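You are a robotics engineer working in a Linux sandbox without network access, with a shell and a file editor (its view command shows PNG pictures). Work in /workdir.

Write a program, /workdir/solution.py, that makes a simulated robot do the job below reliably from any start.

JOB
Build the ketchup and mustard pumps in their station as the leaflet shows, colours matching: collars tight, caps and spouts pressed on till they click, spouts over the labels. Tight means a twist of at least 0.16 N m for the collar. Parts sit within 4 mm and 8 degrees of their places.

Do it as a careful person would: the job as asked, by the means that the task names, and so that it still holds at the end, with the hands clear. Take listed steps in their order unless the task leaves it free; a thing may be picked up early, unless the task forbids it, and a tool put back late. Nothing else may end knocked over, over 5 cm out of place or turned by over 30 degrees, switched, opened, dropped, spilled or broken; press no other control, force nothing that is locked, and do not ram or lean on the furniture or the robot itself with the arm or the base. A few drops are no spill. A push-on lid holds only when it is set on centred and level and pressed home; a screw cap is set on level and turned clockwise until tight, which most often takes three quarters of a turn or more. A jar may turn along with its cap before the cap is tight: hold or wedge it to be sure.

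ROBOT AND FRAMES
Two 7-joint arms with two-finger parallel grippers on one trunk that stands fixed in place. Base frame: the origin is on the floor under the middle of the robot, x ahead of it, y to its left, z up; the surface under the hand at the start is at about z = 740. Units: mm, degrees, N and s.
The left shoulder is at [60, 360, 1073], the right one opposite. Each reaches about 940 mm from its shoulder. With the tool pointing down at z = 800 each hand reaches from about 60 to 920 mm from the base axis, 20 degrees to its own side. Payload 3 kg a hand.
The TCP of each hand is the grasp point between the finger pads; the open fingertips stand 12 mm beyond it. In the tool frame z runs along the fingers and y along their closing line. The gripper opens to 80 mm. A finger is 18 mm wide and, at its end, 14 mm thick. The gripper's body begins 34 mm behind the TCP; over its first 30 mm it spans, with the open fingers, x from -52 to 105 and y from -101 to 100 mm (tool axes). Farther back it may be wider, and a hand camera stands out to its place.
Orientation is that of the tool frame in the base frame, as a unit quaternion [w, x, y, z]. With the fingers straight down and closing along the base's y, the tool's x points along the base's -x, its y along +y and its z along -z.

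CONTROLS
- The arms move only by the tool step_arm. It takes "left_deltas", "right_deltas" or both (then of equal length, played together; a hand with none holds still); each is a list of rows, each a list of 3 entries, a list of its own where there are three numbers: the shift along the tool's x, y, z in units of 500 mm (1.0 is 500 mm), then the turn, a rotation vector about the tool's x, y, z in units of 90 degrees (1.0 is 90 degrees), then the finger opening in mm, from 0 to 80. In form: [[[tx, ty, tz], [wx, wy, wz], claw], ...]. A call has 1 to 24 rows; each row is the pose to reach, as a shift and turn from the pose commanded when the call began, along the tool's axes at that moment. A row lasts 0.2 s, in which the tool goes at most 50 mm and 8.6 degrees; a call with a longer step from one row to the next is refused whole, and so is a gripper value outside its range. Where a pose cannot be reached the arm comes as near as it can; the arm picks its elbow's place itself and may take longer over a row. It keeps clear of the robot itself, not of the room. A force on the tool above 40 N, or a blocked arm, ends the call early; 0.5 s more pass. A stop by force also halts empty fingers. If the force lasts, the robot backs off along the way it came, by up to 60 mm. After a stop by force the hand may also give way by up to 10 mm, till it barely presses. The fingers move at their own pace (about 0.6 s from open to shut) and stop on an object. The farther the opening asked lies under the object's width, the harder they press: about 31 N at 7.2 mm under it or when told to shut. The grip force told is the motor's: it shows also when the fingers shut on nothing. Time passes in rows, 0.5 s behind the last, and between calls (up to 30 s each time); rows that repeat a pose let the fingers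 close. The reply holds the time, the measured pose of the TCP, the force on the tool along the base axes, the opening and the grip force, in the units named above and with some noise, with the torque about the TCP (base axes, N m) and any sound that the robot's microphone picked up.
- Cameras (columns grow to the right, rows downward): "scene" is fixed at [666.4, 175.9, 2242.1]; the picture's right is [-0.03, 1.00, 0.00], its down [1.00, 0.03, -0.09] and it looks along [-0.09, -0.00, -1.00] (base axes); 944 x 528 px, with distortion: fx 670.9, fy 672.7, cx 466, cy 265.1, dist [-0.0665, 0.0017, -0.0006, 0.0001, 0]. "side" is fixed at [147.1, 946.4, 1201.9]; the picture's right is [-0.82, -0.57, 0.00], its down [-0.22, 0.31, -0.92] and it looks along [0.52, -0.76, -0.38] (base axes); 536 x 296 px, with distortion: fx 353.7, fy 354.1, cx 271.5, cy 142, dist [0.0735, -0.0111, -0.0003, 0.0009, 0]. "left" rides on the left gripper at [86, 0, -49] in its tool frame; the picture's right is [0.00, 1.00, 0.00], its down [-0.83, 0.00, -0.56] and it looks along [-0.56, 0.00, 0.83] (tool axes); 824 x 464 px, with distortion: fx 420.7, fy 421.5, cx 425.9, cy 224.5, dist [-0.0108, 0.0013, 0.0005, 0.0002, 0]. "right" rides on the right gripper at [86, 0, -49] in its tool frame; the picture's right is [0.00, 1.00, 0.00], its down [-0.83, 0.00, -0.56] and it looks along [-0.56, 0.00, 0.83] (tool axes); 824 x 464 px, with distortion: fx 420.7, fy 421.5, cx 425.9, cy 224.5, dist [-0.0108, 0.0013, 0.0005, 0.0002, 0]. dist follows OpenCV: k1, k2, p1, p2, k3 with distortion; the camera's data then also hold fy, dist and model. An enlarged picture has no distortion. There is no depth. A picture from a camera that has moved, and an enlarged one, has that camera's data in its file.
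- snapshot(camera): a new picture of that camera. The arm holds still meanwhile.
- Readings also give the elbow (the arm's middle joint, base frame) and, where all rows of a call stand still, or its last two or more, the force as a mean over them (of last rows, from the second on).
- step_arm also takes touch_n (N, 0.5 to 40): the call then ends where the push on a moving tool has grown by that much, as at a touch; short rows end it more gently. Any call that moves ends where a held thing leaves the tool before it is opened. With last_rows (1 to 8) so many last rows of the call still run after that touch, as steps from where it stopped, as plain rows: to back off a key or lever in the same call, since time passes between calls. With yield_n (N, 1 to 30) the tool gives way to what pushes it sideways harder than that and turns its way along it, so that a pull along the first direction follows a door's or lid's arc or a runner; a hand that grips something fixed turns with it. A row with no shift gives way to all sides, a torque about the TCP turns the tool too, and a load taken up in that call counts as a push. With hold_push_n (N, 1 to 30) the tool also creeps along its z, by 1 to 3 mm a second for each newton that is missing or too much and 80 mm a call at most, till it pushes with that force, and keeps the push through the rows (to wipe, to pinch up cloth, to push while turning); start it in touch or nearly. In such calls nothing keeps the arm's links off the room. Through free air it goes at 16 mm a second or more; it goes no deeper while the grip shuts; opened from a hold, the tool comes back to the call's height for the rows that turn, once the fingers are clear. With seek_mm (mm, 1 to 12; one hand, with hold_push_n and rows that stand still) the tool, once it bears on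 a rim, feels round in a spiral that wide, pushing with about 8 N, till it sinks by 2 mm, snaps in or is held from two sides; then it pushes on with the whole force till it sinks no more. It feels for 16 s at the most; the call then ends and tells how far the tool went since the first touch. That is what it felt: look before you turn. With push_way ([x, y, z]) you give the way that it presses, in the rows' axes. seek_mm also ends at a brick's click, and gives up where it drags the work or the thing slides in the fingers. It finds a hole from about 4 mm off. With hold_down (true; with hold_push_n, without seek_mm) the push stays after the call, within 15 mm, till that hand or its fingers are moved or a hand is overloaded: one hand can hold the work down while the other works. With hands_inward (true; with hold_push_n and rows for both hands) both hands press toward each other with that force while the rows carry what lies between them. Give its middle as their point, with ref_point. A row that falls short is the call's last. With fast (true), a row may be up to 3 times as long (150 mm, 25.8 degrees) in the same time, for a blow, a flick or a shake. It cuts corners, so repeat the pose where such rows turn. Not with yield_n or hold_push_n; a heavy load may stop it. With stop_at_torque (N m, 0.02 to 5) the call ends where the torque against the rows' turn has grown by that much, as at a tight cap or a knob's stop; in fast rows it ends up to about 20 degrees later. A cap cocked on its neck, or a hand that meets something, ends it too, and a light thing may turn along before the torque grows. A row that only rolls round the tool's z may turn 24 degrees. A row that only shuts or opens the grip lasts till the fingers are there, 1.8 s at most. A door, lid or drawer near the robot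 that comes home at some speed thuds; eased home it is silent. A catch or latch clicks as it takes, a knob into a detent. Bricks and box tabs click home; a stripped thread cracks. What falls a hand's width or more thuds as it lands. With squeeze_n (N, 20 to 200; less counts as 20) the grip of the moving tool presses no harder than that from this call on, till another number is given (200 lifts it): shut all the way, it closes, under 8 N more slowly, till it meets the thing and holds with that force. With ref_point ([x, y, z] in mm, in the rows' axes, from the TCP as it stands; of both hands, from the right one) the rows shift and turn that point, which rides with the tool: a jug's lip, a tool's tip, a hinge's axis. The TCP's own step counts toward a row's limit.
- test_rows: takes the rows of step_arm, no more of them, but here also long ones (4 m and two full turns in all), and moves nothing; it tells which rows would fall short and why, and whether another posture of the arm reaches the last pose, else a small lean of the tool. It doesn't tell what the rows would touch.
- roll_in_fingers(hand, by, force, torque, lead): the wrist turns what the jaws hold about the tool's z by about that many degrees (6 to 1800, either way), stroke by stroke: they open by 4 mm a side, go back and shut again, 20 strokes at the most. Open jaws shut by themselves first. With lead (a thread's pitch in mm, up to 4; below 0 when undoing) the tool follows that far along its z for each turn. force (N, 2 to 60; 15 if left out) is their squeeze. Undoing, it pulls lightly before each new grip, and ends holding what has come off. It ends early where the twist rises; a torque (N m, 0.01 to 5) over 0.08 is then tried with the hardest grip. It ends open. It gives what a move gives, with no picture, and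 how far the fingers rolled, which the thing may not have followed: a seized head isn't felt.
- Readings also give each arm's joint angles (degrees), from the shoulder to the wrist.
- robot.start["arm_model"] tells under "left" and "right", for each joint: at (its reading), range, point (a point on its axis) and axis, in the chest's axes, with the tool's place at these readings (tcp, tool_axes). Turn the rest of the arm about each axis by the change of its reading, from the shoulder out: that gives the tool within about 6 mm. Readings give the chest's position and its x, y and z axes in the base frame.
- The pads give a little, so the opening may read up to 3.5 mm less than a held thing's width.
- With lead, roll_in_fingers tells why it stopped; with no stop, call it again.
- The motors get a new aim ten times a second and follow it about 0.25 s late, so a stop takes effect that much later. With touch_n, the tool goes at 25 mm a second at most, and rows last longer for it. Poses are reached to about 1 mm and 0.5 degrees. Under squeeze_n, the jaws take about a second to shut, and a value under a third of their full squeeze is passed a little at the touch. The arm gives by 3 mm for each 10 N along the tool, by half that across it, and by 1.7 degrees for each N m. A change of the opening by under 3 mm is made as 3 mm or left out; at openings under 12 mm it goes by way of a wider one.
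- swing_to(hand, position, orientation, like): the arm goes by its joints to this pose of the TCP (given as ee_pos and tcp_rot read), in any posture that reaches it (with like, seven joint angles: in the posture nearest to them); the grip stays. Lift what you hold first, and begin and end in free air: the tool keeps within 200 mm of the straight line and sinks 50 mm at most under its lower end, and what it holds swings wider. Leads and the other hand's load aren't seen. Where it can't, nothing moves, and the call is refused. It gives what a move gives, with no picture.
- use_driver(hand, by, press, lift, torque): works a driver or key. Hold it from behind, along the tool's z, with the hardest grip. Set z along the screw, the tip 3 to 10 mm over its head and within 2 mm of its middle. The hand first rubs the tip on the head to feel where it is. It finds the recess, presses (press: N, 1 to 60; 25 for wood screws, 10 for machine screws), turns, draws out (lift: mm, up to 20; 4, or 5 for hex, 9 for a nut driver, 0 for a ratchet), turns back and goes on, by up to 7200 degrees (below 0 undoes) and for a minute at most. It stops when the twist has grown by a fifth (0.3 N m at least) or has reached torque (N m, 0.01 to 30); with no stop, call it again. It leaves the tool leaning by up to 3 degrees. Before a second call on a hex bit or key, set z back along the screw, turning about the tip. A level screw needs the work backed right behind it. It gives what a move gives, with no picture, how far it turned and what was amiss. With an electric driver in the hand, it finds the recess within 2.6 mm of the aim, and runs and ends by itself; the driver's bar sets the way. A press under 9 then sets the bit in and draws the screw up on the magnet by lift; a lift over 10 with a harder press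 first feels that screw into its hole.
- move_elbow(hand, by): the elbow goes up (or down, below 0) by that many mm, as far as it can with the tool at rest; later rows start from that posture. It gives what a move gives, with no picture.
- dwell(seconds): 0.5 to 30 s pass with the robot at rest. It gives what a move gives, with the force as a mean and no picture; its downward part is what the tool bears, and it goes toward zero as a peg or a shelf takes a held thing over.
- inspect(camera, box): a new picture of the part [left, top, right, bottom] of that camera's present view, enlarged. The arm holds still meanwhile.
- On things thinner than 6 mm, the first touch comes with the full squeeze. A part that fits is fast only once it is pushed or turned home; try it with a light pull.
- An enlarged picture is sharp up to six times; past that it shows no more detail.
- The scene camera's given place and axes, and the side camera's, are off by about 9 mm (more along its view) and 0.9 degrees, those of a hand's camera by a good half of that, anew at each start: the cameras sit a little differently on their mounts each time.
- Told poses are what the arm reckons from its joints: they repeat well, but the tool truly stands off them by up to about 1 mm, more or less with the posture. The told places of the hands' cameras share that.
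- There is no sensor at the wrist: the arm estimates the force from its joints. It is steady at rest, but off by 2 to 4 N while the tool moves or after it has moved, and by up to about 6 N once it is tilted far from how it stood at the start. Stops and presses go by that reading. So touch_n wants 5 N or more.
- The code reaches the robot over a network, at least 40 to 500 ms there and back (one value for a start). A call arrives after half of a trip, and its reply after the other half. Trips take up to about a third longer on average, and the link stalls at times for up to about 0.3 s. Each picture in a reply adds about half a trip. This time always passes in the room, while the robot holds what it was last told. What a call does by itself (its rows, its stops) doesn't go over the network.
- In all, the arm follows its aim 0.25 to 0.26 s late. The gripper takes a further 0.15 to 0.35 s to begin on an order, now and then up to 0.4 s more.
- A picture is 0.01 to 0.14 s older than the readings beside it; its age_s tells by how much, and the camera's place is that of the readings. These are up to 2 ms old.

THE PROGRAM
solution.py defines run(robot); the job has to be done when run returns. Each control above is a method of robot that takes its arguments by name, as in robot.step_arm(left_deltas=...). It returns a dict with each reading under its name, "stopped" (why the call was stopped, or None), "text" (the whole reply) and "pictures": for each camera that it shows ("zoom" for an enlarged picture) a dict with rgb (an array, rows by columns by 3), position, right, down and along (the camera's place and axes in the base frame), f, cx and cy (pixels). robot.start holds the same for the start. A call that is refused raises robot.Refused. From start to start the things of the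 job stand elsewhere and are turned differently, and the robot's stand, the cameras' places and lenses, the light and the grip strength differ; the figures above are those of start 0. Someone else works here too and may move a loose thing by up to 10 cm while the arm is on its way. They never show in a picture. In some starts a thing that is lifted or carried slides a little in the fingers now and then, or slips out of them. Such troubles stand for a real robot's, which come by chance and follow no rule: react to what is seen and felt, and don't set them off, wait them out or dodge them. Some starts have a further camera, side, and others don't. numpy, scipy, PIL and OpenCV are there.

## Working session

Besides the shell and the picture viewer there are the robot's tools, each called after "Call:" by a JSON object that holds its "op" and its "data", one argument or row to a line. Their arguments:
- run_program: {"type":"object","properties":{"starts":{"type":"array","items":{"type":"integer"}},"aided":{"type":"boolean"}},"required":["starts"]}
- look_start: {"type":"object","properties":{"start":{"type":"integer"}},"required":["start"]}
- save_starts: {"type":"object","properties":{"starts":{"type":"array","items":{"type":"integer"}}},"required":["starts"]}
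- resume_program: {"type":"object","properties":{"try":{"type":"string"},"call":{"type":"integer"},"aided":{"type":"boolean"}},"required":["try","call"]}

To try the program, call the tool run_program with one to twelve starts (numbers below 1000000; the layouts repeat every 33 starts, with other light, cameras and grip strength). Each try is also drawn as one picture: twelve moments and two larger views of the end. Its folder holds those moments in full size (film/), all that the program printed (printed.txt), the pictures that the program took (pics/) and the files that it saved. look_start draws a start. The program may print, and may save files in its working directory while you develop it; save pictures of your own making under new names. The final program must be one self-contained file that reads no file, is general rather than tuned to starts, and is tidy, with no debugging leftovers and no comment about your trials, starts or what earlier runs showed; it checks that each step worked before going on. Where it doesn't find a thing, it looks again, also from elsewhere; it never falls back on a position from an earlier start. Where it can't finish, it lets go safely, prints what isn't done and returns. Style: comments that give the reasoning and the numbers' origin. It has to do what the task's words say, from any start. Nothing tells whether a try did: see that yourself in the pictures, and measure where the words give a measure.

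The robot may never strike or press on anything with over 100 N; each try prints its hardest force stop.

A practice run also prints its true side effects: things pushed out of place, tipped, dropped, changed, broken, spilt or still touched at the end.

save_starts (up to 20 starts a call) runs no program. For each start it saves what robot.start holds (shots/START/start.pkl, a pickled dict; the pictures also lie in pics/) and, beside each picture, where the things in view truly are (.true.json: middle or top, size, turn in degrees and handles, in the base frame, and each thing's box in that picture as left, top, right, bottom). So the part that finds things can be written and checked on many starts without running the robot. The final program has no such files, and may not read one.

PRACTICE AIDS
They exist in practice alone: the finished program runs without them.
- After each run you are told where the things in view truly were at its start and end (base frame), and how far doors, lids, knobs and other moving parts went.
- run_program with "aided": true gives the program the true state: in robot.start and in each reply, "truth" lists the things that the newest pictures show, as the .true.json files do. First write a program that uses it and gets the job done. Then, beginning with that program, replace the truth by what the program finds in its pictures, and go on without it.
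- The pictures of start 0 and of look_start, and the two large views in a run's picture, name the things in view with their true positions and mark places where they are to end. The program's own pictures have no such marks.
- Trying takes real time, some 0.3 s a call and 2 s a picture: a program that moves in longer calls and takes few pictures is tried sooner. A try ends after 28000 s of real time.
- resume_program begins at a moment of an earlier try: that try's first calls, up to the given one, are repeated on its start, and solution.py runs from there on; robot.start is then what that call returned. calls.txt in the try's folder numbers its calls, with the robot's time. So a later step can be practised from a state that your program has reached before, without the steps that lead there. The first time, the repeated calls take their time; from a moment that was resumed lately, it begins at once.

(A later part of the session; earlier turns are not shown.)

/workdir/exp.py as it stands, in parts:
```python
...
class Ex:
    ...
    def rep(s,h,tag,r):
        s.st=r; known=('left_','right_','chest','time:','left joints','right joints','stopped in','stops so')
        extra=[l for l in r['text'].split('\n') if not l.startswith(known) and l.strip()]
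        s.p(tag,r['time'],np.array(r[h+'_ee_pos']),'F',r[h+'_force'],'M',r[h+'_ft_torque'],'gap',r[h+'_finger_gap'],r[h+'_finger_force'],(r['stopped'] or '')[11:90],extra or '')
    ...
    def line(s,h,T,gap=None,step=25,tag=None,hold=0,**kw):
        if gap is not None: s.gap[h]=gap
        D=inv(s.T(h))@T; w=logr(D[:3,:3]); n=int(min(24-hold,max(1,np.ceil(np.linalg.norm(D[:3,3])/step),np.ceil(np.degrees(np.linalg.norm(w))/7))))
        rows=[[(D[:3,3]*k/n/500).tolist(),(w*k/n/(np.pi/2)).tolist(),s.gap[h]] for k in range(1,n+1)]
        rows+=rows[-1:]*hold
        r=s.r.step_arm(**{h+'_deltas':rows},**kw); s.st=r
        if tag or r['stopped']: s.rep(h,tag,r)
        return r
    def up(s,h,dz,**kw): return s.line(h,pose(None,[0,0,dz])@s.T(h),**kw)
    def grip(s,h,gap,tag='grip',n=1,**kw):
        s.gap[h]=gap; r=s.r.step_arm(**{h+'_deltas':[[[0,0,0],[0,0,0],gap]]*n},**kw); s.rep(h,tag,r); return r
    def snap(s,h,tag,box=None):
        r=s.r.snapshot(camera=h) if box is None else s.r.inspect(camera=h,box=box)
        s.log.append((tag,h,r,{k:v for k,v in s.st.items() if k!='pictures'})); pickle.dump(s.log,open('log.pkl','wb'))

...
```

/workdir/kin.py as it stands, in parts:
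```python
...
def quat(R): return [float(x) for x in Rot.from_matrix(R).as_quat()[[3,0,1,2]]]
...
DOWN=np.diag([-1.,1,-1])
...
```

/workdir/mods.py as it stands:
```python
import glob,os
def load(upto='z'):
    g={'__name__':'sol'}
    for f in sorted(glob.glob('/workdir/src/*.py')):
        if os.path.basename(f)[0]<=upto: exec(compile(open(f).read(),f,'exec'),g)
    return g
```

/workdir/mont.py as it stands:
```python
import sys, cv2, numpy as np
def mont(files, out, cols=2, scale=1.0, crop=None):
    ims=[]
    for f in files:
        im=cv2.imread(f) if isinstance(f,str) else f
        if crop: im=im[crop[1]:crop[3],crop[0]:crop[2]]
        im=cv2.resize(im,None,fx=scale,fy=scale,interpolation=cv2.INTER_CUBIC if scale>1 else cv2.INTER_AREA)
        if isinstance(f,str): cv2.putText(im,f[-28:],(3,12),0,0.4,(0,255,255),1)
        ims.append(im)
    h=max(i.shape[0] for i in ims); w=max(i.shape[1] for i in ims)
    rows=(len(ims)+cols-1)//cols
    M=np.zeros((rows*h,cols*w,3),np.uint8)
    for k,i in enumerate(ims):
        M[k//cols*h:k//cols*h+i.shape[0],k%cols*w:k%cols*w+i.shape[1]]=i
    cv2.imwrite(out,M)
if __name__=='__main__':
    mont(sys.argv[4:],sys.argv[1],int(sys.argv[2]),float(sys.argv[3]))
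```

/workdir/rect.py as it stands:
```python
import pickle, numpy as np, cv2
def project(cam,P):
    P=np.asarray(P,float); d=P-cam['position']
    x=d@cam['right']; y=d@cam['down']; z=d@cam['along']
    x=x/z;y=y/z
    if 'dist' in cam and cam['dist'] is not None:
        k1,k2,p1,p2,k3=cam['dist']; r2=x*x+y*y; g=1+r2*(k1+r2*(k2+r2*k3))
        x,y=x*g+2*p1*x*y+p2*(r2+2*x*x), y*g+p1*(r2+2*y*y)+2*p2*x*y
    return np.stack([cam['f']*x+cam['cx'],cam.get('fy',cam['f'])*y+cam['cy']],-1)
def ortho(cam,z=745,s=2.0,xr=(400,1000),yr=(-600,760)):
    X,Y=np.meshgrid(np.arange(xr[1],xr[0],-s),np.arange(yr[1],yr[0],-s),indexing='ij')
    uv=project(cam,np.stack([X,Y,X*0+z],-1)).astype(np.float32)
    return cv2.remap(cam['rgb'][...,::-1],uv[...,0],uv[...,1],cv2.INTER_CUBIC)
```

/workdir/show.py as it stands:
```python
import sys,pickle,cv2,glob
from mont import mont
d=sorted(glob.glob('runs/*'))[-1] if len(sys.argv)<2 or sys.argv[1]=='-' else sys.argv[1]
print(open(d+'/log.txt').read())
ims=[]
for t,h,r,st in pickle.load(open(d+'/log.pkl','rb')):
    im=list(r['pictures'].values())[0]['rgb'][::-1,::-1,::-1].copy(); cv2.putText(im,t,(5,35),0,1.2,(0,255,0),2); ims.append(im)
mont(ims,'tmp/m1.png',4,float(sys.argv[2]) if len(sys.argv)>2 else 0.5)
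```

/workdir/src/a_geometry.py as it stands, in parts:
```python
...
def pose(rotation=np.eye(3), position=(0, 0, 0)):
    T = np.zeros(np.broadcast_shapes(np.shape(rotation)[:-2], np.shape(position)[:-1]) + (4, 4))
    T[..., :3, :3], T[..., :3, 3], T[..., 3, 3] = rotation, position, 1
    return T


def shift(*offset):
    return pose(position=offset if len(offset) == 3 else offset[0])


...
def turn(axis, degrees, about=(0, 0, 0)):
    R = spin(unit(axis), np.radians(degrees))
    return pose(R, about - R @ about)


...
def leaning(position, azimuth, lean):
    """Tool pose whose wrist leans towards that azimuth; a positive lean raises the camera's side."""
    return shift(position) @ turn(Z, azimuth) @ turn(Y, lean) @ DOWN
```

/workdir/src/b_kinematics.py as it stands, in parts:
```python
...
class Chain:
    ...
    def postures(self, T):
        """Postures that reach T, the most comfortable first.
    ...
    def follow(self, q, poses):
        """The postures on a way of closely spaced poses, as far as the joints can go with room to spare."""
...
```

```bash
cd /workdir; cat runs/012_start3/log.txt | cut -c1-260; python - <<'E'
import mods,pickle,numpy as np
g=mods.load(); globals().update(g)
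st=pickle.load(open('shots/3/start.pkl','rb'))
for h in('left','right'):
    c=Chain(st,h)
    for p in ([671,170,860],[671,38,860],[600,-100,860]):
        out=[]
        for az in range(-180,180,30):
            T=leaning(p,az,38); Q=c.postures(T)
            if not len(Q): out.append('-'); continue
            best=0
            for q in Q[::max(1,len(Q)//6)]:
                n=len(c.follow(q,[turn(Z,-a,p)@T for a in range(10,370,10)]))
                best=max(best,n*10)
            out.append(best)
        print(h,p,out)
E
```

```text
grip 236.8 [671.4 169.8 872.6] F [1.4, -1.2, 1.7] M [-0.09, 0.06, 0.12] gap 54.0 0.0  
down 249.4 [669.4 172.  859.8] F [0.7, 0.0, 2.4] M [0.1, -0.08, 0.01] gap 54.0 0.0  
grip 251.5 [669.7 172.1 860.9] F [0.2, -1.2, 3.5] M [0.09, -0.06, 0.0] gap 40.0 35.6  
[-55.0, 70.4, 64.4, 117.6, -73.6, 16.9, -191.5]
[('sauce station', [656.0, 104.0, 787.0], -89.0, 0), ('pump body', [655.0, 170.0, 806.0], -90.0, 0), ('collar', [671.0, 170.0, 854.0], -72.0, 0)]
turn -10.3 254.6 [670.1 172.1 860.8] F [1.5, 2.0, 5.2] M [-0.14, -0.01, -0.15] gap 40.0 35.9  
turn -3.1 256.2 [669.3 171.7 860.7] F [1.0, 3.4, 1.8] M [-0.23, -0.02, 0.07] gap 40.0 36.1  ['left hand out of reach, approached as far as the arm can: row 3 (row 3: joint 2, 7 at its end (1 is at the shoulder); short by 2.0 mm and 5.0 degrees)']
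[('sauce station', [656.0, 104.0, 787.0], -89.0, 0), ('pump body', [654.0, 169.0, 806.0], -89.0, 0), ('collar', [670.0, 169.0, 854.0], -86.0, 0)]
turn 0.2 258.9 [669.1 171.9 861.1] F [6.1, 4.5, -0.5] M [-0.17, -0.11, -0.01] gap 40.0 35.8  ['left hand out of reach, approached as far as the arm can: row 2 (row 2: joint 2, 7 at its end (1 is at the shoulder); short by 2.0 mm and 5.0 degrees)']
turn -0.2 260.3 [669.2 171.6 861.8] F [8.5, 6.7, -1.5] M [-0.17, -0.15, -0.05] gap 40.0 35.7  ['left hand out of reach, approached as far as the arm can: row 2 (row 2: joint 2, 7 at its end (1 is at the shoulder); short by 2.0 mm and 5.0 degrees)']
[('sauce station', [656.0, 104.0, 787.0], -89.0, 0), ('pump body', [654.0, 169.0, 808.0], -89.0, 1), ('collar', [670.0, 169.0, 855.0], -86.0, 1)]
turn -0.6 263.0 [667.8 171.  862.3] F [8.9, 8.0, -0.8] M [-0.14, -0.18, -0.03] gap 40.0 35.6  ['left hand out of reach, approached as far as the arm can: row 2 (row 2: joint 2, 7 at its end (1 is at the shoulder); short by 2.0 mm and 5.0 degrees)']
turn 0.0 264.3 [665.6 169.7 863.2] F [5.8, 10.4, -1.1] M [-0.03, -0.21, -0.07] gap 40.0 36.4  ['left hand out of reach, approached as far as the arm can: row 2 (row 2: joint 2, 7 at its end (1 is at the shoulder); short by 2.0 mm and 5.0 degrees)']
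[('sauce station', [653.0, 103.0, 787.0], -88.0, 0), ('pump body', [651.0, 168.0, 809.0], -88.0, 2), ('collar', [666.0, 167.0, 857.0], -87.0, 2)]
turn -0.7 267.1 [664.5 168.8 863.8] F [7.7, 11.0, -0.5] M [0.0, -0.19, -0.04] gap 40.0 35.8  ['left hand out of reach, approached as far as the arm can: row 2 (row 2: joint 2, 7 at its end (1 is at the shoulder); short by 3.0 mm and 5.0 degrees)']
turn -0.1 268.4 [663.2 167.9 863.8] F [6.9, 12.0, 0.5] M [-0.04, -0.23, -0.02] gap 40.0 35.9  ['left hand out of reach, approached as far as the arm can: row 2 (row 2: joint 2, 7 at its end (1 is at the shoulder); short by 3.0 mm and 5.0 degrees)']
[('pump body', [648.0, 167.0, 810.0], -88.0, 3), ('collar', [664.0, 165.0, 858.0], -87.0, 3)]
turn -0.7 271.1 [661.2 165.7 864.4] F [6.0, 11.2, 0.6] M [0.02, -0.23, -0.05] gap 40.0 36.1  ['left hand out of reach, approached as far as the arm can: row 2 (row 2: joint 2, 7 at its end (1 is at the shoulder); short by 3.0 mm and 5.0 degrees)']
turn -0.2 272.5 [659.5 164.1 865.6] F [8.5, 10.1, 0.5] M [0.05, -0.11, -0.15] gap 40.0 36.3  ['left hand out of reach, approached as far as the arm can: row 2 (row 2: joint 2, 7 at its end (1 is at the shoulder); short by 3.0 mm and 5.0 degrees)']
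[('pump body', [645.0, 164.0, 811.0], -87.0, 4), ('collar', [660.0, 162.0, 859.0], -88.0, 4)]
turn -0.0 275.1 [658.2 162.6 866.1] F [7.7, 11.2, -1.6] M [0.01, -0.2, -0.08] gap 40.0 36.0  ['left hand out of reach, approached as far as the arm can: row 2 (row 2: joint 2, 7 at its end (1 is at the shoulder); short by 3.0 mm and 5.0 degrees)']
turn -0.6 276.5 [656.6 161.2 866.6] F [8.1, 12.0, 0.4] M [0.02, -0.08, -0.12] gap 40.0 36.4  ['left hand out of reach, approached as far as the arm can: row 2 (row 2: joint 2, 7 at its end (1 is at the shoulder); short by 3.0 mm and 5.0 degrees)']
[('pump body', [642.0, 162.0, 812.0], -87.0, 5), ('collar', [657.0, 159.0, 860.0], -89.0, 5)]
left [671, 170, 860] [70, 90, 120, 150, 180, 210, 240, 270, 300, 330, 350, 360]
left [671, 38, 860] [70, 100, 130, 160, '-', '-', '-', 10, 40, 70, 100, 130]
left [600, -100, 860] [80, 110, 140, '-', '-', '-', '-', 20, 50, 80, 110, 60]
right [671, 170, 860] [40, 70, 100, 30, 60, '-', '-', '-', '-', '-', '-', 10]
right [671, 38, 860] [80, 110, 140, 50, 70, 110, '-', '-', '-', '-', 20, 50]
right [600, -100, 860] [360, 360, 360, 70, 100, 150, 190, 190, 260, 280, 320, 340]
```

```bash
cd /workdir; cat > exp2.py <<'E'
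import sys,pickle,numpy as np
sys.path.insert(0,'/workdir')
import mods
from exp import Ex,quat,tool
G=mods.load('b'); globals().update({k:v for k,v in G.items() if not k.startswith('__')})
class Ex2(Ex):
    def __init__(s,robot):
        if 'left_ee_pos' not in robot.start: robot.start=robot.dwell(seconds=0.5)
        Ex.__init__(s,robot); d=pickle.load(open('/workdir/shots/3/start.pkl','rb')); s.C={h:Chain(d,h) for h in('left','right')}
    def go(s,h,T,then=()):
        Q=s.C[h].postures(T)
        if not len(Q): raise Exception('no ik')
        q=max(Q[:40:3],key=lambda q:len(s.C[h].follow(q,then)))
        s.p('go',np.degrees(q),len(s.C[h].follow(q,then)),len(then))
        s.st=s.r.swing_to(hand=h,position=[float(x) for x in T[:3,3]],orientation=quat(T[:3,:3]),like=[float(x) for x in np.degrees(q)])
    def watch(s,tag,h='right',names=('collar','pump body','sauce station','plunger','plunger cap','spout','valve ball'),near=(660,140,60),box=(340,180,510,276)):
        r=s.r.snapshot(camera=h)
        s.p('   T',[(t['name'],t['centre'],t['yaw'],t['tilt']) for t in r['truth'] if t['name'] in names and np.hypot(t['centre'][0]-near[0],t['centre'][1]-near[1])<near[2]])
        if box: s.snap(h,tag,list(box))
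E
cat > solution.py <<'E'
import sys; sys.path.insert(0,'/workdir')
from exp2 import *
def run(robot):
    e=Ex2(robot); L='left'
    e.grip(L,54); e.up(L,90); e.go(L,pose(DOWN[:3,:3],[600,250,1000]))
    c=np.array([671.,170.,857]); T=leaning(c,120,40); T=T@shift(0,0,-3)
    e.go(L,shift(0,0,70)@T,[shift(0,0,35)@T,T]+[turn(Z,-a,c)@T for a in range(10,370,10)]); e.line(L,T,step=8,touch_n=6,tag='down'); e.grip(L,0); e.p(e.st["left_joint angles"]); e.watch("tilted")
    for k in range(10):
        r=e.turn(L,c,-30,dz=-0.2,step=3,stop_at_torque=0.25)
        e.watch('t')
        if r['stopped']: break
    r=robot.dwell(seconds=1); e.rep(L,'dwell',r)
E
```

```text
(no output)
```

Call:
{"op": "resume_program", "data": {
  "try": "010_start3",
  "call": 90,
  "aided": true
}}

```text
start 3: the program ran to its end; ended at 263 s after 15 calls; force stops 0; side effects: sp collar red is still touched; picture: runs/013_start3/film.png
truly, at the start (base frame, mm): sauce station middle [656.0, 104.0, 787.0], turned -89.0 degrees; pump body middle [798.0, 464.0, 807.0], turned -95.0 degrees; valve ball middle [855.0, 209.0, 747.0], turned -27.0 degrees; valve ball middle [527.0, 202.0, 747.0], turned -9.0 degrees; spring middle [874.0, 17.0, 775.0], turned 112.0 degrees; plunger middle [770.0, 162.0, 777.0], turned -110.0 degrees; pump body middle [784.0, -288.0, 807.0], turned -91.0 degrees; valve ball middle [752.0, -84.0, 747.0], turned -106.0 degrees; valve ball middle [563.0, -56.0, 747.0], turned -9.0 degrees; spring middle [757.0, 243.0, 775.0], turned -45.0 degrees; plunger middle [807.0, 33.0, 777.0], turned -97.0 degrees; collar middle [525.0, 251.0, 749.0], turned -174.0 degrees; plunger cap middle [594.0, 389.0, 759.0], turned -149.0 degrees; spout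 middle [707.0, 529.0, 754.0], turned -137.0 degrees; collar middle [807.0, -47.0, 749.0], turned 141.0 degrees; plunger cap middle [634.0, -106.0, 756.0], turned -16.0 degrees
truly, at the end (base frame, mm): sauce station middle [656.0, 104.0, 787.0], turned -89.0 degrees; pump body middle [655.0, 170.0, 806.0], turned -90.0 degrees; valve ball middle [855.0, 209.0, 747.0], turned -27.0 degrees; spring middle [874.0, 17.0, 775.0], turned 112.0 degrees; plunger middle [671.0, 169.0, 869.0], turned 3.0 degrees; pump body middle [784.0, -288.0, 807.0], turned -91.0 degrees; valve ball middle [752.0, -84.0, 747.0], turned -106.0 degrees; valve ball middle [563.0, -56.0, 747.0], turned -9.0 degrees; plunger middle [807.0, 33.0, 777.0], turned -97.0 degrees; collar middle [671.0, 170.0, 854.0], turned -133.0 degrees; plunger cap middle [594.0, 389.0, 759.0], turned -149.0 degrees; spout middle [707.0, 529.0, 754.0], turned -137.0 degrees; collar middle [807.0, -47.0, 749.0], turned 141.0 degrees; plunger cap middle [634.0, -106.0, 756.0], turned -16.0 degrees; spout middle [633.0, -333.0, 760.0], turned -134.0 degrees; draining board middle [719.0, 421.0, 788.0], turned -95.0 degrees
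```

```bash
cd /workdir; python show.py | cut -c1-330
```

```text
grip 235.3 [671.4 169.8 872.6] F [1.4, -1.3, 1.7] M [-0.08, 0.06, 0.12] gap 54.0 0.0  
go [ -6.3   5.4  18.1 123.1  -2.1  51.7  13. ] 0 0
go [-42.6  36.   59.  125.9  12.5   8.9 112. ] 38 38
down 248.2 [670.5 171.1 859.2] F [-0.8, -0.1, 2.4] M [-0.03, -0.11, 0.22] gap 54.0 0.1  
grip 250.2 [670.2 171.1 859.2] F [-0.5, 0.8, 1.9] M [-0.13, -0.12, 0.16] gap 40.2 35.8  
[-33.8, 42.6, 51.5, 123.3, 27.3, 3.2, 94.9]
   T [('sauce station', [656.0, 104.0, 787.0], -89.0, 0), ('pump body', [655.0, 170.0, 806.0], -90.0, 0), ('plunger', [671.0, 169.0, 869.0], 3.0, 0), ('collar', [671.0, 170.0, 854.0], -73.0, 0)]
turn -30.0 254.5 [670.8 171.2 859. ] F [2.0, 1.9, 2.7] M [-0.15, 0.02, -0.06] gap 40.2 35.8  
   T [('sauce station', [656.0, 104.0, 787.0], -89.0, 0), ('pump body', [655.0, 170.0, 806.0], -90.0, 0), ('plunger', [671.0, 169.0, 869.0], 3.0, 0), ('collar', [671.0, 170.0, 854.0], -103.0, 0)]
turn -30.0 259.6 [671.6 171.  858.7] F [-0.8, 0.0, 0.4] M [-0.31, 0.03, 0.26] gap 40.2 35.9 row 10 (left hand): the torque grew by the amount asked; the commanded pose is  
   T [('sauce station', [656.0, 104.0, 787.0], -89.0, 0), ('pump body', [655.0, 170.0, 806.0], -90.0, 0), ('plunger', [671.0, 169.0, 869.0], 3.0, 0), ('collar', [671.0, 170.0, 854.0], -133.0, 0)]
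dwell 262.9 [671.6 171.  858.7] F [-0.9, -0.3, 0.4] M [-0.3, 0.04, 0.26] gap 40.2 35.6  
```

```bash
cd /workdir; tail -n 3 runs/013_start3/calls.txt; cat > solution.py <<'E'
import sys; sys.path.insert(0,'/workdir')
from exp2 import *
def run(robot):
    e=Ex2(robot); L='left'
    c=np.array([671.,170.,857])
    for k in range(24):
        r=e.turn(L,c,-4,dz=-0.02,step=2)
        e.watch('t',box=None,names=('collar','pump body','sauce station'))
        if r['stopped'] or r['left_ft_torque'][2]>1.2: break
    r=robot.dwell(seconds=1); e.rep(L,'dwell',r); e.watch('end')
E
```

```text
103 260.0 s snapshot
104 260.7 s inspect
105 262.9 s dwell
```

Call:
{"op": "resume_program", "data": {
  "try": "013_start3",
  "call": 105,
  "aided": true
}}

```text
start 3: the program ran to its end; ended at 316 s after 51 calls; force stops 0; side effects: sp collar red is still touched; picture: runs/014_start3/film.png
truly, at the start (base frame, mm): sauce station middle [656.0, 104.0, 787.0], turned -89.0 degrees; pump body middle [798.0, 464.0, 807.0], turned -95.0 degrees; valve ball middle [855.0, 209.0, 747.0], turned -27.0 degrees; valve ball middle [527.0, 202.0, 747.0], turned -9.0 degrees; spring middle [874.0, 17.0, 775.0], turned 112.0 degrees; plunger middle [770.0, 162.0, 777.0], turned -110.0 degrees; pump body middle [784.0, -288.0, 807.0], turned -91.0 degrees; valve ball middle [752.0, -84.0, 747.0], turned -106.0 degrees; valve ball middle [563.0, -56.0, 747.0], turned -9.0 degrees; spring middle [757.0, 243.0, 775.0], turned -45.0 degrees; plunger middle [807.0, 33.0, 777.0], turned -97.0 degrees; collar middle [525.0, 251.0, 749.0], turned -174.0 degrees; plunger cap middle [594.0, 389.0, 759.0], turned -149.0 degrees; spout middle [707.0, 529.0, 754.0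], turned -137.0 degrees; collar middle [807.0, -47.0, 749.0], turned 141.0 degrees; plunger cap middle [634.0, -106.0, 756.0], turned -16.0 degrees
truly, at the end (base frame, mm): sauce station middle [656.0, 104.0, 787.0], turned -89.0 degrees; pump body middle [655.0, 170.0, 807.0], turned -90.0 degrees; valve ball middle [855.0, 209.0, 747.0], turned -27.0 degrees; spring middle [874.0, 17.0, 775.0], turned 112.0 degrees; plunger middle [671.0, 170.0, 870.0], turned 3.0 degrees; pump body middle [784.0, -288.0, 807.0], turned -91.0 degrees; valve ball middle [752.0, -84.0, 747.0], turned -106.0 degrees; valve ball middle [563.0, -56.0, 747.0], turned -9.0 degrees; plunger middle [807.0, 33.0, 777.0], turned -97.0 degrees; collar middle [671.0, 170.0, 854.0], turned 131.0 degrees; plunger cap middle [594.0, 389.0, 759.0], turned -149.0 degrees; spout middle [707.0, 529.0, 754.0], turned -137.0 degrees; collar middle [807.0, -47.0, 749.0], turned 141.0 degrees; plunger cap middle [634.0, -106.0, 756.0], turned -16.0 degrees; spout middle [633.0, -333.0, 760.0], turned -134.0 degrees; draining board middle [719.0, 421.0, 788.0], turned -95.0 degrees
```

```bash
cd /workdir; python show.py | cut -c1-230 | sed 's/sauce station/st/;s/pump body/body/'
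```

```text
turn -4.0 264.3 [672.  171.5 858.8] F [-0.6, -0.4, 0.3] M [-0.17, 0.07, 0.13] gap 40.2 35.9  
   T [('st', [656.0, 104.0, 787.0], -89.0, 0), ('body', [655.0, 170.0, 806.0], -90.0, 0), ('collar', [671.0, 170.0, 854.0], -136.0, 0)]
turn -4.0 266.3 [671.9 171.6 858.8] F [0.3, -2.4, -0.2] M [-0.16, 0.05, 0.05] gap 40.2 35.3  
   T [('st', [656.0, 104.0, 787.0], -89.0, 0), ('body', [655.0, 170.0, 806.0], -90.0, 0), ('collar', [671.0, 170.0, 854.0], -141.0, 0)]
turn -4.1 268.4 [672.1 171.3 858.8] F [-0.7, -1.8, 0.9] M [-0.07, -0.09, -0.01] gap 40.2 36.0  
   T [('st', [656.0, 104.0, 787.0], -89.0, 0), ('body', [655.0, 170.0, 806.0], -90.0, 0), ('collar', [671.0, 170.0, 854.0], -145.0, 0)]
turn -3.9 270.4 [672.3 170.9 858.5] F [0.8, -1.1, 1.3] M [-0.03, -0.06, 0.01] gap 40.2 36.0  
   T [('st', [656.0, 104.0, 787.0], -89.0, 0), ('body', [655.0, 170.0, 806.0], -90.0, 0), ('collar', [671.0, 170.0, 854.0], -148.0, 0)]
turn -4.0 272.5 [672.  171.3 858.4] F [0.4, -1.3, 2.8] M [0.08, -0.06, -0.13] gap 40.2 35.2  
   T [('st', [656.0, 104.0, 787.0], -89.0, 0), ('body', [655.0, 170.0, 806.0], -90.0, 0), ('collar', [671.0, 170.0, 854.0], -152.0, 0)]
turn -4.1 274.5 [672.3 171.2 858.4] F [0.7, -1.6, 3.2] M [0.06, 0.08, -0.21] gap 40.2 35.9  
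   T [('st', [656.0, 104.0, 787.0], -89.0, 0), ('body', [655.0, 170.0, 806.0], -90.0, 0), ('collar', [671.0, 170.0, 854.0], -156.0, 0)]
turn -3.8 276.5 [672.  171.3 858.4] F [0.9, -2.3, 1.1] M [0.03, 0.1, -0.06] gap 40.2 35.3  
   T [('st', [656.0, 104.0, 787.0], -89.0, 0), ('body', [655.0, 170.0, 806.0], -90.0, 0), ('collar', [671.0, 171.0, 854.0], -160.0, 0)]
turn -4.2 278.7 [672.  170.9 858.3] F [-0.2, -1.5, 0.3] M [0.0, 0.0, 0.02] gap 40.2 35.6  
   T [('st', [656.0, 104.0, 787.0], -89.0, 0), ('body', [655.0, 170.0, 806.0], -90.0, 0), ('collar', [671.0, 170.0, 854.0], -165.0, 0)]
turn -4.1 280.7 [672.5 170.4 858.3] F [0.3, -1.3, 0.6] M [0.0, 0.08, 0.06] gap 40.2 35.1  
   T [('st', [656.0, 104.0, 787.0], -89.0, 0), ('body', [655.0, 170.0, 806.0], -90.0, 0), ('collar', [671.0, 170.0, 854.0], -169.0, 0)]
turn -4.1 282.7 [672.4 170.1 858.5] F [0.8, -2.3, 0.5] M [0.02, 0.02, 0.01] gap 40.2 35.4  
   T [('st', [656.0, 104.0, 787.0], -89.0, 0), ('body', [655.0, 170.0, 806.0], -90.0, 0), ('collar', [671.0, 170.0, 854.0], -173.0, 0)]
turn -3.7 284.7 [672.5 170.6 858.5] F [0.9, -0.6, 0.2] M [0.0, 0.16, 0.06] gap 40.2 35.4  
   T [('st', [656.0, 104.0, 787.0], -89.0, 0), ('body', [655.0, 170.0, 806.0], -90.0, 0), ('collar', [671.0, 170.0, 854.0], -177.0, 0)]
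turn -4.2 286.8 [672.5 169.9 858.4] F [-0.6, -1.2, 0.6] M [-0.09, 0.04, 0.08] gap 40.2 36.2  
   T [('st', [656.0, 104.0, 787.0], -89.0, 0), ('body', [655.0, 170.0, 806.0], -90.0, 0), ('collar', [671.0, 170.0, 854.0], 179.0, 0)]
turn -3.8 288.8 [672.3 170.4 858.4] F [2.4, 0.1, 0.6] M [-0.11, 0.13, 0.06] gap 40.2 36.1  
   T [('st', [656.0, 104.0, 787.0], -89.0, 0), ('body', [655.0, 170.0, 806.0], -90.0, 0), ('collar', [671.0, 170.0, 854.0], 175.0, 0)]
turn -3.9 290.9 [672.4 169.9 858.4] F [3.4, -1.9, 1.6] M [-0.02, 0.18, -0.04] gap 40.2 35.5  
   T [('st', [656.0, 104.0, 787.0], -89.0, 0), ('body', [655.0, 170.0, 806.0], -90.0, 0), ('collar', [671.0, 170.0, 854.0], 172.0, 0)]
turn -4.4 292.9 [672.6 169.4 858.3] F [0.9, -2.1, 1.3] M [-0.05, 0.04, 0.11] gap 40.2 35.9  
   T [('st', [656.0, 104.0, 787.0], -89.0, 0), ('body', [655.0, 170.0, 806.0], -90.0, 0), ('collar', [671.0, 170.0, 854.0], 167.0, 0)]
turn -3.7 294.9 [672.8 169.4 858.3] F [0.5, -1.4, 0.2] M [-0.03, 0.09, 0.08] gap 40.2 35.7  
   T [('st', [656.0, 104.0, 787.0], -89.0, 0), ('body', [655.0, 170.0, 806.0], -90.0, 0), ('collar', [671.0, 170.0, 854.0], 163.0, 0)]
turn -4.0 297.1 [672.6 169.7 858.5] F [1.0, -1.9, 0.8] M [-0.08, -0.04, 0.05] gap 40.2 35.4  
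   T [('st', [656.0, 104.0, 787.0], -89.0, 0), ('body', [655.0, 170.0, 807.0], -90.0, 0), ('collar', [671.0, 170.0, 854.0], 159.0, 0)]
turn -4.3 299.8 [672.5 169.6 858.6] F [1.7, -2.1, -0.4] M [-0.12, 0.13, 0.05] gap 40.2 35.5  
   T [('st', [656.0, 104.0, 787.0], -89.0, 0), ('body', [655.0, 170.0, 807.0], -90.0, 0), ('collar', [671.0, 170.0, 854.0], 155.0, 0)]
turn -3.7 301.9 [672.8 169.3 858.6] F [0.4, -2.6, 0.9] M [-0.01, 0.04, -0.02] gap 40.2 36.0  
   T [('st', [656.0, 104.0, 787.0], -89.0, 0), ('body', [655.0, 170.0, 807.0], -89.0, 0), ('collar', [671.0, 170.0, 854.0], 151.0, 0)]
turn -4.2 303.9 [672.9 169.1 858.6] F [-0.1, -2.0, 0.6] M [-0.13, 0.02, 0.17] gap 40.2 35.3  
   T [('st', [656.0, 104.0, 787.0], -89.0, 0), ('body', [655.0, 170.0, 807.0], -89.0, 0), ('collar', [671.0, 170.0, 854.0], 147.0, 0)]
turn -3.9 306.0 [672.8 169.  858.7] F [-0.5, -2.6, -0.1] M [0.01, 0.06, 0.23] gap 40.2 35.5  
   T [('st', [656.0, 104.0, 787.0], -89.0, 0), ('body', [655.0, 170.0, 807.0], -90.0, 0), ('collar', [671.0, 170.0, 854.0], 143.0, 0)]
turn -3.9 308.0 [672.9 169.  859.2] F [0.5, -3.0, -0.1] M [0.13, 0.13, 0.19] gap 40.2 35.6  
   T [('st', [656.0, 104.0, 787.0], -89.0, 0), ('body', [655.0, 170.0, 807.0], -90.0, 0), ('collar', [671.0, 170.0, 854.0], 139.0, 0)]
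turn -4.1 310.0 [672.8 168.9 859.3] F [0.3, -1.8, 0.4] M [0.05, 0.01, 0.18] gap 40.2 36.0  
   T [('st', [656.0, 104.0, 787.0], -89.0, 0), ('body', [655.0, 170.0, 807.0], -90.0, 0), ('collar', [671.0, 170.0, 854.0], 135.0, 0)]
turn -4.1 312.0 [672.6 168.9 859.1] F [2.6, -3.1, 0.7] M [0.1, 0.03, 0.2] gap 40.2 35.8  
   T [('st', [656.0, 104.0, 787.0], -89.0, 0), ('body', [655.0, 170.0, 807.0], -90.0, 0), ('collar', [671.0, 170.0, 854.0], 131.0, 0)]
dwell 314.7 [672.6 169.  859.1] F [2.5, -3.2, 0.7] M [0.1, 0.02, 0.21] gap 40.2 36.1  
   T [('st', [656.0, 104.0, 787.0], -89.0, 0), ('body', [655.0, 170.0, 807.0], -90.0, 0), ('plunger', [671.0, 170.0, 870.0], 3.0, 0), ('collar', [671.0, 170.0, 854.0], 131.0, 0)]
```

```bash
cd /workdir; tail -n 1 runs/014_start3/calls.txt; cat > solution.py <<'E'
import sys; sys.path.insert(0,'/workdir')
from exp2 import *
def run(robot):
    e=Ex2(robot); L='left'
    c=np.array([671.,170.,857]); e.up(L,-1.5,tag='down')
    for k in range(20):
        r=e.turn(L,c,-8,dz=-0.1,step=2)
        e.watch('t',box=None,names=('collar','pump body','sauce station'))
        if r['stopped'] or r['left_ft_torque'][2]>1.2 or 'reach' in r['text']: break
    r=robot.dwell(seconds=1); e.rep(L,'dwell',r); e.watch('end')
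E
```

```text
156 315.9 s inspect
```

Call:
{"op": "resume_program", "data": {
  "try": "014_start3",
  "call": 156,
  "aided": true
}}

```text
start 3: the program ran to its end; ended at 343 s after 22 calls; force stops 0; side effects: sp collar red is still touched; sp body red is still touched; picture: runs/015_start3/film.png
truly, at the start (base frame, mm): sauce station middle [656.0, 104.0, 787.0], turned -89.0 degrees; pump body middle [798.0, 464.0, 807.0], turned -95.0 degrees; valve ball middle [855.0, 209.0, 747.0], turned -27.0 degrees; valve ball middle [527.0, 202.0, 747.0], turned -9.0 degrees; spring middle [874.0, 17.0, 775.0], turned 112.0 degrees; plunger middle [770.0, 162.0, 777.0], turned -110.0 degrees; pump body middle [784.0, -288.0, 807.0], turned -91.0 degrees; valve ball middle [752.0, -84.0, 747.0], turned -106.0 degrees; valve ball middle [563.0, -56.0, 747.0], turned -9.0 degrees; spring middle [757.0, 243.0, 775.0], turned -45.0 degrees; plunger middle [807.0, 33.0, 777.0], turned -97.0 degrees; collar middle [525.0, 251.0, 749.0], turned -174.0 degrees; plunger cap middle [594.0, 389.0, 759.0], turned -149.0 degrees; spout middle [707.0, 529.0, 754.0], turned -137.0 degrees; collar middle [807.0, -47.0, 749.0], turned 141.0 degrees; plunger cap middle [634.0, -106.0, 756.0], turned -16.0 degrees
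truly, at the end (base frame, mm): sauce station middle [656.0, 104.0, 787.0], turned -89.0 degrees; pump body middle [655.0, 170.0, 807.0], turned -91.0 degrees; valve ball middle [855.0, 209.0, 747.0], turned -27.0 degrees; spring middle [874.0, 17.0, 775.0], turned 112.0 degrees; plunger middle [671.0, 169.0, 869.0], turned 2.0 degrees; pump body middle [784.0, -288.0, 807.0], turned -91.0 degrees; valve ball middle [752.0, -84.0, 747.0], turned -106.0 degrees; valve ball middle [563.0, -56.0, 747.0], turned -9.0 degrees; plunger middle [807.0, 33.0, 777.0], turned -97.0 degrees; collar middle [671.0, 170.0, 853.0], turned 104.0 degrees; plunger cap middle [594.0, 389.0, 759.0], turned -149.0 degrees; spout middle [707.0, 529.0, 754.0], turned -137.0 degrees; collar middle [807.0, -47.0, 749.0], turned 141.0 degrees; plunger cap middle [634.0, -106.0, 756.0], turned -16.0 degrees; spout middle [633.0, -333.0, 760.0], turned -134.0 degrees; draining board middle [719.0, 421.0, 788.0], turned -95.0 degrees
```

```bash
cd /workdir; python show.py | cut -c1-230 | sed 's/sauce station/st/;s/pump body/body/'
```

```text
down 318.0 [672.6 169.1 858.1] F [0.4, -3.2, 4.3] M [0.09, -0.09, 0.16] gap 40.2 35.1  
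turn -7.8 319.7 [672.6 168.6 858. ] F [0.1, -2.0, 3.6] M [-0.05, -0.14, 0.18] gap 40.0 35.7  
   T [('st', [656.0, 104.0, 787.0], -89.0, 0), ('body', [655.0, 170.0, 806.0], -90.0, 0), ('collar', [671.0, 170.0, 853.0], 123.0, 0)]
turn -8.0 322.1 [672.5 168.3 858.1] F [0.8, -3.0, 4.8] M [0.0, -0.04, 0.31] gap 40.0 35.9  
   T [('st', [656.0, 104.0, 787.0], -89.0, 0), ('body', [655.0, 170.0, 806.0], -90.0, 0), ('collar', [671.0, 170.0, 853.0], 115.0, 0)]
turn -7.4 324.6 [672.3 168.1 858. ] F [1.6, -1.5, 5.2] M [-0.08, -0.06, 0.51] gap 40.0 35.7  
   T [('st', [656.0, 104.0, 787.0], -89.0, 0), ('body', [655.0, 170.0, 806.0], -90.0, 0), ('collar', [671.0, 170.0, 853.0], 108.0, 0)]
turn -7.3 327.0 [672.  168.3 857.9] F [3.2, -0.2, 4.4] M [-0.17, -0.01, 1.12] gap 40.5 35.9  
   T [('st', [656.0, 104.0, 787.0], -89.0, 0), ('body', [655.0, 170.0, 806.0], -90.0, 0), ('collar', [671.0, 170.0, 853.0], 104.0, 0)]
turn -8.4 329.5 [671.5 168.7 857.6] F [2.3, -0.2, 4.9] M [0.02, -0.13, 0.82] gap 41.0 36.0  
   T [('st', [656.0, 104.0, 787.0], -89.0, 0), ('body', [655.0, 170.0, 806.0], -90.0, 0), ('collar', [671.0, 170.0, 853.0], 104.0, 0)]
turn -8.4 331.9 [671.5 166.8 857.4] F [6.8, -3.4, 3.8] M [0.04, -0.06, 0.71] gap 40.8 36.2  
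   T [('st', [656.0, 104.0, 787.0], -89.0, 0), ('body', [655.0, 170.0, 806.0], -90.0, 0), ('collar', [671.0, 170.0, 853.0], 104.0, 0)]
turn -7.3 334.4 [671.1 168.3 857.3] F [6.7, -2.9, 3.9] M [-0.12, -0.22, 0.98] gap 40.0 35.3  
   T [('st', [656.0, 104.0, 787.0], -89.0, 0), ('body', [655.0, 170.0, 806.0], -90.0, 0), ('collar', [671.0, 170.0, 853.0], 104.0, 0)]
turn -7.8 336.8 [671.3 169.4 856.9] F [3.5, 1.1, 4.7] M [0.04, -0.11, 0.87] gap 40.8 35.4  
   T [('st', [656.0, 104.0, 787.0], -89.0, 0), ('body', [655.0, 170.0, 806.0], -90.0, 0), ('collar', [671.0, 170.0, 853.0], 104.0, 0)]
turn -7.6 339.2 [670.7 167.6 857.1] F [8.1, -4.2, 2.3] M [0.11, 0.08, 1.37] gap 41.0 35.8  
   T [('st', [656.0, 104.0, 787.0], -89.0, 0), ('body', [655.0, 170.0, 807.0], -90.0, 0), ('collar', [671.0, 170.0, 853.0], 104.0, 0)]
dwell 341.9 [670.7 167.5 857.1] F [7.1, -3.8, 3.3] M [0.05, 0.12, 1.26] gap 41.0 36.2  
   T [('st', [656.0, 104.0, 787.0], -89.0, 0), ('body', [655.0, 170.0, 807.0], -91.0, 0), ('plunger', [671.0, 169.0, 869.0], 2.0, 0), ('collar', [671.0, 170.0, 853.0], 104.0, 0)]
```

```bash
cd /workdir; tail -n 1 runs/015_start3/calls.txt
cat > solution.py <<'E'
import sys; sys.path.insert(0,'/workdir')
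from exp2 import *
def run(robot):
    e=Ex2(robot); L='left'; D=DOWN[:3,:3]
    e.grip(L,54); e.up(L,90); e.go(L,pose(D,[600,250,1000]))
    T=pose(D,[594,389,760]); e.go(L,shift(0,0,90)@T); e.line(L,T,step=12,touch_n=8,tag='down'); e.grip(L,0); e.up(L,120); e.snap(L,'held')
    T=pose(D,[671,169.5,925]); e.go(L,shift(0,0,50)@T); e.line(L,T); e.snap(L,'hover'); e.watch('hover')
    e.up(L,-25,step=2,touch_n=6,tag='touch'); e.watch('touch',names=('plunger','plunger cap'))
    for k in range(16):
        r=e.up(L,-1.5,tag='push',hold=2)
        e.watch('t',box=None,names=('plunger','plunger cap'))
        if r['stopped'] or r['left_force'][2]>32: break
    e.watch('end'); e.grip(L,54); e.up(L,60); e.watch('free'); e.snap(L,'free')
E
```

```text
178 343.0 s inspect
```

Call:
{"op": "resume_program", "data": {
  "try": "015_start3",
  "call": 178,
  "aided": true
}}

```text
start 3: the program ran to its end; ended at 408 s after 49 calls; force stops 0; side effects: none; picture: runs/016_start3/film.png
truly, at the start (base frame, mm): sauce station middle [656.0, 104.0, 787.0], turned -89.0 degrees; pump body middle [798.0, 464.0, 807.0], turned -95.0 degrees; valve ball middle [855.0, 209.0, 747.0], turned -27.0 degrees; valve ball middle [527.0, 202.0, 747.0], turned -9.0 degrees; spring middle [874.0, 17.0, 775.0], turned 112.0 degrees; plunger middle [770.0, 162.0, 777.0], turned -110.0 degrees; pump body middle [784.0, -288.0, 807.0], turned -91.0 degrees; valve ball middle [752.0, -84.0, 747.0], turned -106.0 degrees; valve ball middle [563.0, -56.0, 747.0], turned -9.0 degrees; spring middle [757.0, 243.0, 775.0], turned -45.0 degrees; plunger middle [807.0, 33.0, 777.0], turned -97.0 degrees; collar middle [525.0, 251.0, 749.0], turned -174.0 degrees;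 plunger cap middle [594.0, 389.0, 759.0], turned -149.0 degrees; spout middle [707.0, 529.0, 754.0], turned -137.0 degrees; collar middle [807.0, -47.0, 749.0], turned 141.0 degrees; plunger cap middle [634.0, -106.0, 756.0], turned -16.0 degrees
truly, at the end (base frame, mm): sauce station middle [656.0, 104.0, 787.0], turned -89.0 degrees; pump body middle [656.0, 170.0, 806.0], turned -89.0 degrees; valve ball middle [855.0, 209.0, 747.0], turned -27.0 degrees; spring middle [874.0, 17.0, 775.0], turned 112.0 degrees; plunger middle [672.0, 170.0, 869.0], turned 7.0 degrees; pump body middle [784.0, -288.0, 807.0], turned -91.0 degrees; valve ball middle [752.0, -84.0, 747.0], turned -106.0 degrees; valve ball middle [563.0, -56.0, 747.0], turned -9.0 degrees; plunger middle [807.0, 33.0, 777.0], turned -97.0 degrees; collar middle [672.0, 170.0, 853.0], turned 106.0 degrees; plunger cap middle [672.0, 170.0, 906.0], turned -145.0 degrees; spout middle [707.0, 529.0, 754.0], turned -137.0 degrees; collar middle [807.0, -47.0, 749.0], turned 141.0 degrees; plunger cap middle [634.0, -106.0, 756.0], turned -16.0 degrees; spout middle [633.0, -333.0, 760.0], turned -134.0 degrees; draining board middle [711.0, -237.0, 788.0], turned -91.0 degrees
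```

```bash
cd /workdir; python show.py | cut -c1-230 | sed 's/sauce station/st/;s/pump body/body/'
```

```text
grip 345.6 [673.9 166.9 859.1] F [10.6, -5.3, 3.4] M [0.13, 0.01, 0.42] gap 52.5 0.0  
go [ -6.3   5.4  18.1 123.1  -2.1  51.7  13. ] 0 0
go [  1.2  18.9  -4.2 130.5   2.6  30.7  -5. ] 0 0
down 356.6 [593.6 388.6 764.4] F [-0.8, -0.3, 1.3] M [-0.11, -0.1, 0.01] gap 54.0 0.0 row 8 (left hand): the force on the tool changed by as much as was asked; the c 
grip 358.9 [593.6 388.5 764.3] F [-0.1, -0.5, 0.3] M [-0.11, -0.05, 0.03] gap 34.5 35.4  
go [ 11.8  21.3   6.  104.2  -2.7  54.6  19. ] 0 0
   T [('st', [656.0, 104.0, 787.0], -89.0, 0), ('body', [654.0, 170.0, 806.0], -89.0, 0), ('plunger', [670.0, 170.0, 869.0], 8.0, 0), ('collar', [670.0, 171.0, 853.0], 106.0, 0), ('plunger cap', [671.0, 170.0, 917.
touch 369.6 [671.2 169.8 915.1] F [0.4, -2.5, 3.6] M [0.05, 0.03, 0.18] gap 34.2 34.4 row 8 (left hand): the force on the tool changed by as much as was asked; the c 
   T [('plunger', [671.0, 170.0, 869.0], 7.0, 1), ('plunger cap', [672.0, 170.0, 907.0], -145.0, 0)]
push 372.6 [671.2 169.8 914.9] F [-0.4, -2.1, 7.1] M [0.04, 0.08, 0.18] gap 34.2 34.0  
   T [('plunger', [671.0, 170.0, 869.0], 7.0, 0), ('plunger cap', [672.0, 170.0, 907.0], -145.0, 0)]
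push 374.8 [671.3 169.9 914.8] F [-0.8, -2.0, 9.1] M [0.07, 0.09, 0.18] gap 34.2 34.0  
   T [('plunger', [671.0, 170.0, 869.0], 7.0, 0), ('plunger cap', [672.0, 170.0, 907.0], -145.0, 0)]
push 377.1 [671.4 169.8 914.8] F [-1.5, -1.8, 10.9] M [0.07, 0.1, 0.18] gap 34.2 34.5  
   T [('plunger', [671.0, 170.0, 869.0], 7.0, 1), ('plunger cap', [672.0, 170.0, 907.0], -145.0, 0)]
push 379.3 [671.7 169.8 914.7] F [-2.7, -1.4, 14.6] M [0.1, 0.14, 0.18] gap 34.2 34.6  
   T [('plunger', [671.0, 170.0, 869.0], 7.0, 1), ('plunger cap', [672.0, 170.0, 907.0], -145.0, 0)]
push 381.5 [671.5 169.9 914.6] F [-1.8, -1.7, 15.8] M [0.07, 0.12, 0.15] gap 34.2 34.4  
   T [('plunger', [671.0, 170.0, 869.0], 7.0, 1), ('plunger cap', [672.0, 170.0, 907.0], -145.0, 0)]
push 383.8 [671.4 169.7 913.6] F [-3.4, -0.5, 17.3] M [0.02, 0.15, 0.08] gap 34.2 34.3  ['heard: snap']
   T [('plunger', [672.0, 170.0, 869.0], 7.0, 1), ('plunger cap', [672.0, 170.0, 906.0], -145.0, 0)]
push 386.0 [671.8 169.6 913.5] F [-4.7, 0.5, 19.1] M [0.02, 0.16, 0.07] gap 34.2 34.1  
   T [('plunger', [672.0, 170.0, 869.0], 7.0, 1), ('plunger cap', [672.0, 170.0, 906.0], -145.0, 1)]
push 388.2 [671.9 169.7 913.5] F [-4.8, 0.3, 22.1] M [0.01, 0.15, 0.08] gap 34.2 34.1  
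   T [('plunger', [672.0, 170.0, 869.0], 7.0, 1), ('plunger cap', [672.0, 170.0, 906.0], -145.0, 1)]
push 390.5 [672.2 169.9 913.4] F [-5.2, 0.5, 23.9] M [0.02, 0.14, 0.05] gap 34.2 34.5  
   T [('plunger', [672.0, 170.0, 869.0], 7.0, 1), ('plunger cap', [673.0, 170.0, 906.0], -145.0, 1)]
push 392.7 [672.5 169.9 913.3] F [-5.7, 0.7, 25.8] M [0.02, 0.13, 0.06] gap 34.2 34.6  
   T [('plunger', [672.0, 170.0, 869.0], 7.0, 1), ('plunger cap', [673.0, 170.0, 906.0], -145.0, 1)]
push 394.9 [672.7 169.9 913.3] F [-5.5, 0.9, 28.8] M [-0.01, 0.11, 0.05] gap 34.2 34.5  
   T [('plunger', [672.0, 170.0, 869.0], 7.0, 2), ('plunger cap', [673.0, 170.0, 906.0], -145.0, 2)]
push 397.1 [672.7 169.7 913.3] F [-5.3, 1.8, 30.4] M [0.05, 0.1, 0.07] gap 34.2 34.3  
   T [('plunger', [672.0, 170.0, 869.0], 7.0, 2), ('plunger cap', [673.0, 170.0, 906.0], -145.0, 2)]
push 399.3 [673.  169.2 913.4] F [-5.9, 2.3, 33.9] M [0.09, 0.1, 0.03] gap 34.2 33.9  
   T [('plunger', [672.0, 170.0, 869.0], 7.0, 2), ('plunger cap', [673.0, 170.0, 906.0], -145.0, 2)]
   T [('st', [656.0, 104.0, 787.0], -89.0, 0), ('body', [655.0, 170.0, 806.0], -89.0, 0), ('plunger', [672.0, 170.0, 869.0], 7.0, 2), ('collar', [671.0, 170.0, 853.0], 106.0, 0), ('plunger cap', [673.0, 170.0, 906.
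grip 403.8 [673.9 169.1 913.7] F [-0.3, -1.6, 1.9] M [-0.09, -0.09, 0.1] gap 54.2 0.1  
   T [('st', [656.0, 104.0, 787.0], -89.0, 0), ('body', [656.0, 170.0, 806.0], -89.0, 0), ('plunger', [672.0, 170.0, 869.0], 7.0, 0), ('collar', [672.0, 170.0, 853.0], 106.0, 0), ('plunger cap', [672.0, 170.0, 906.
```

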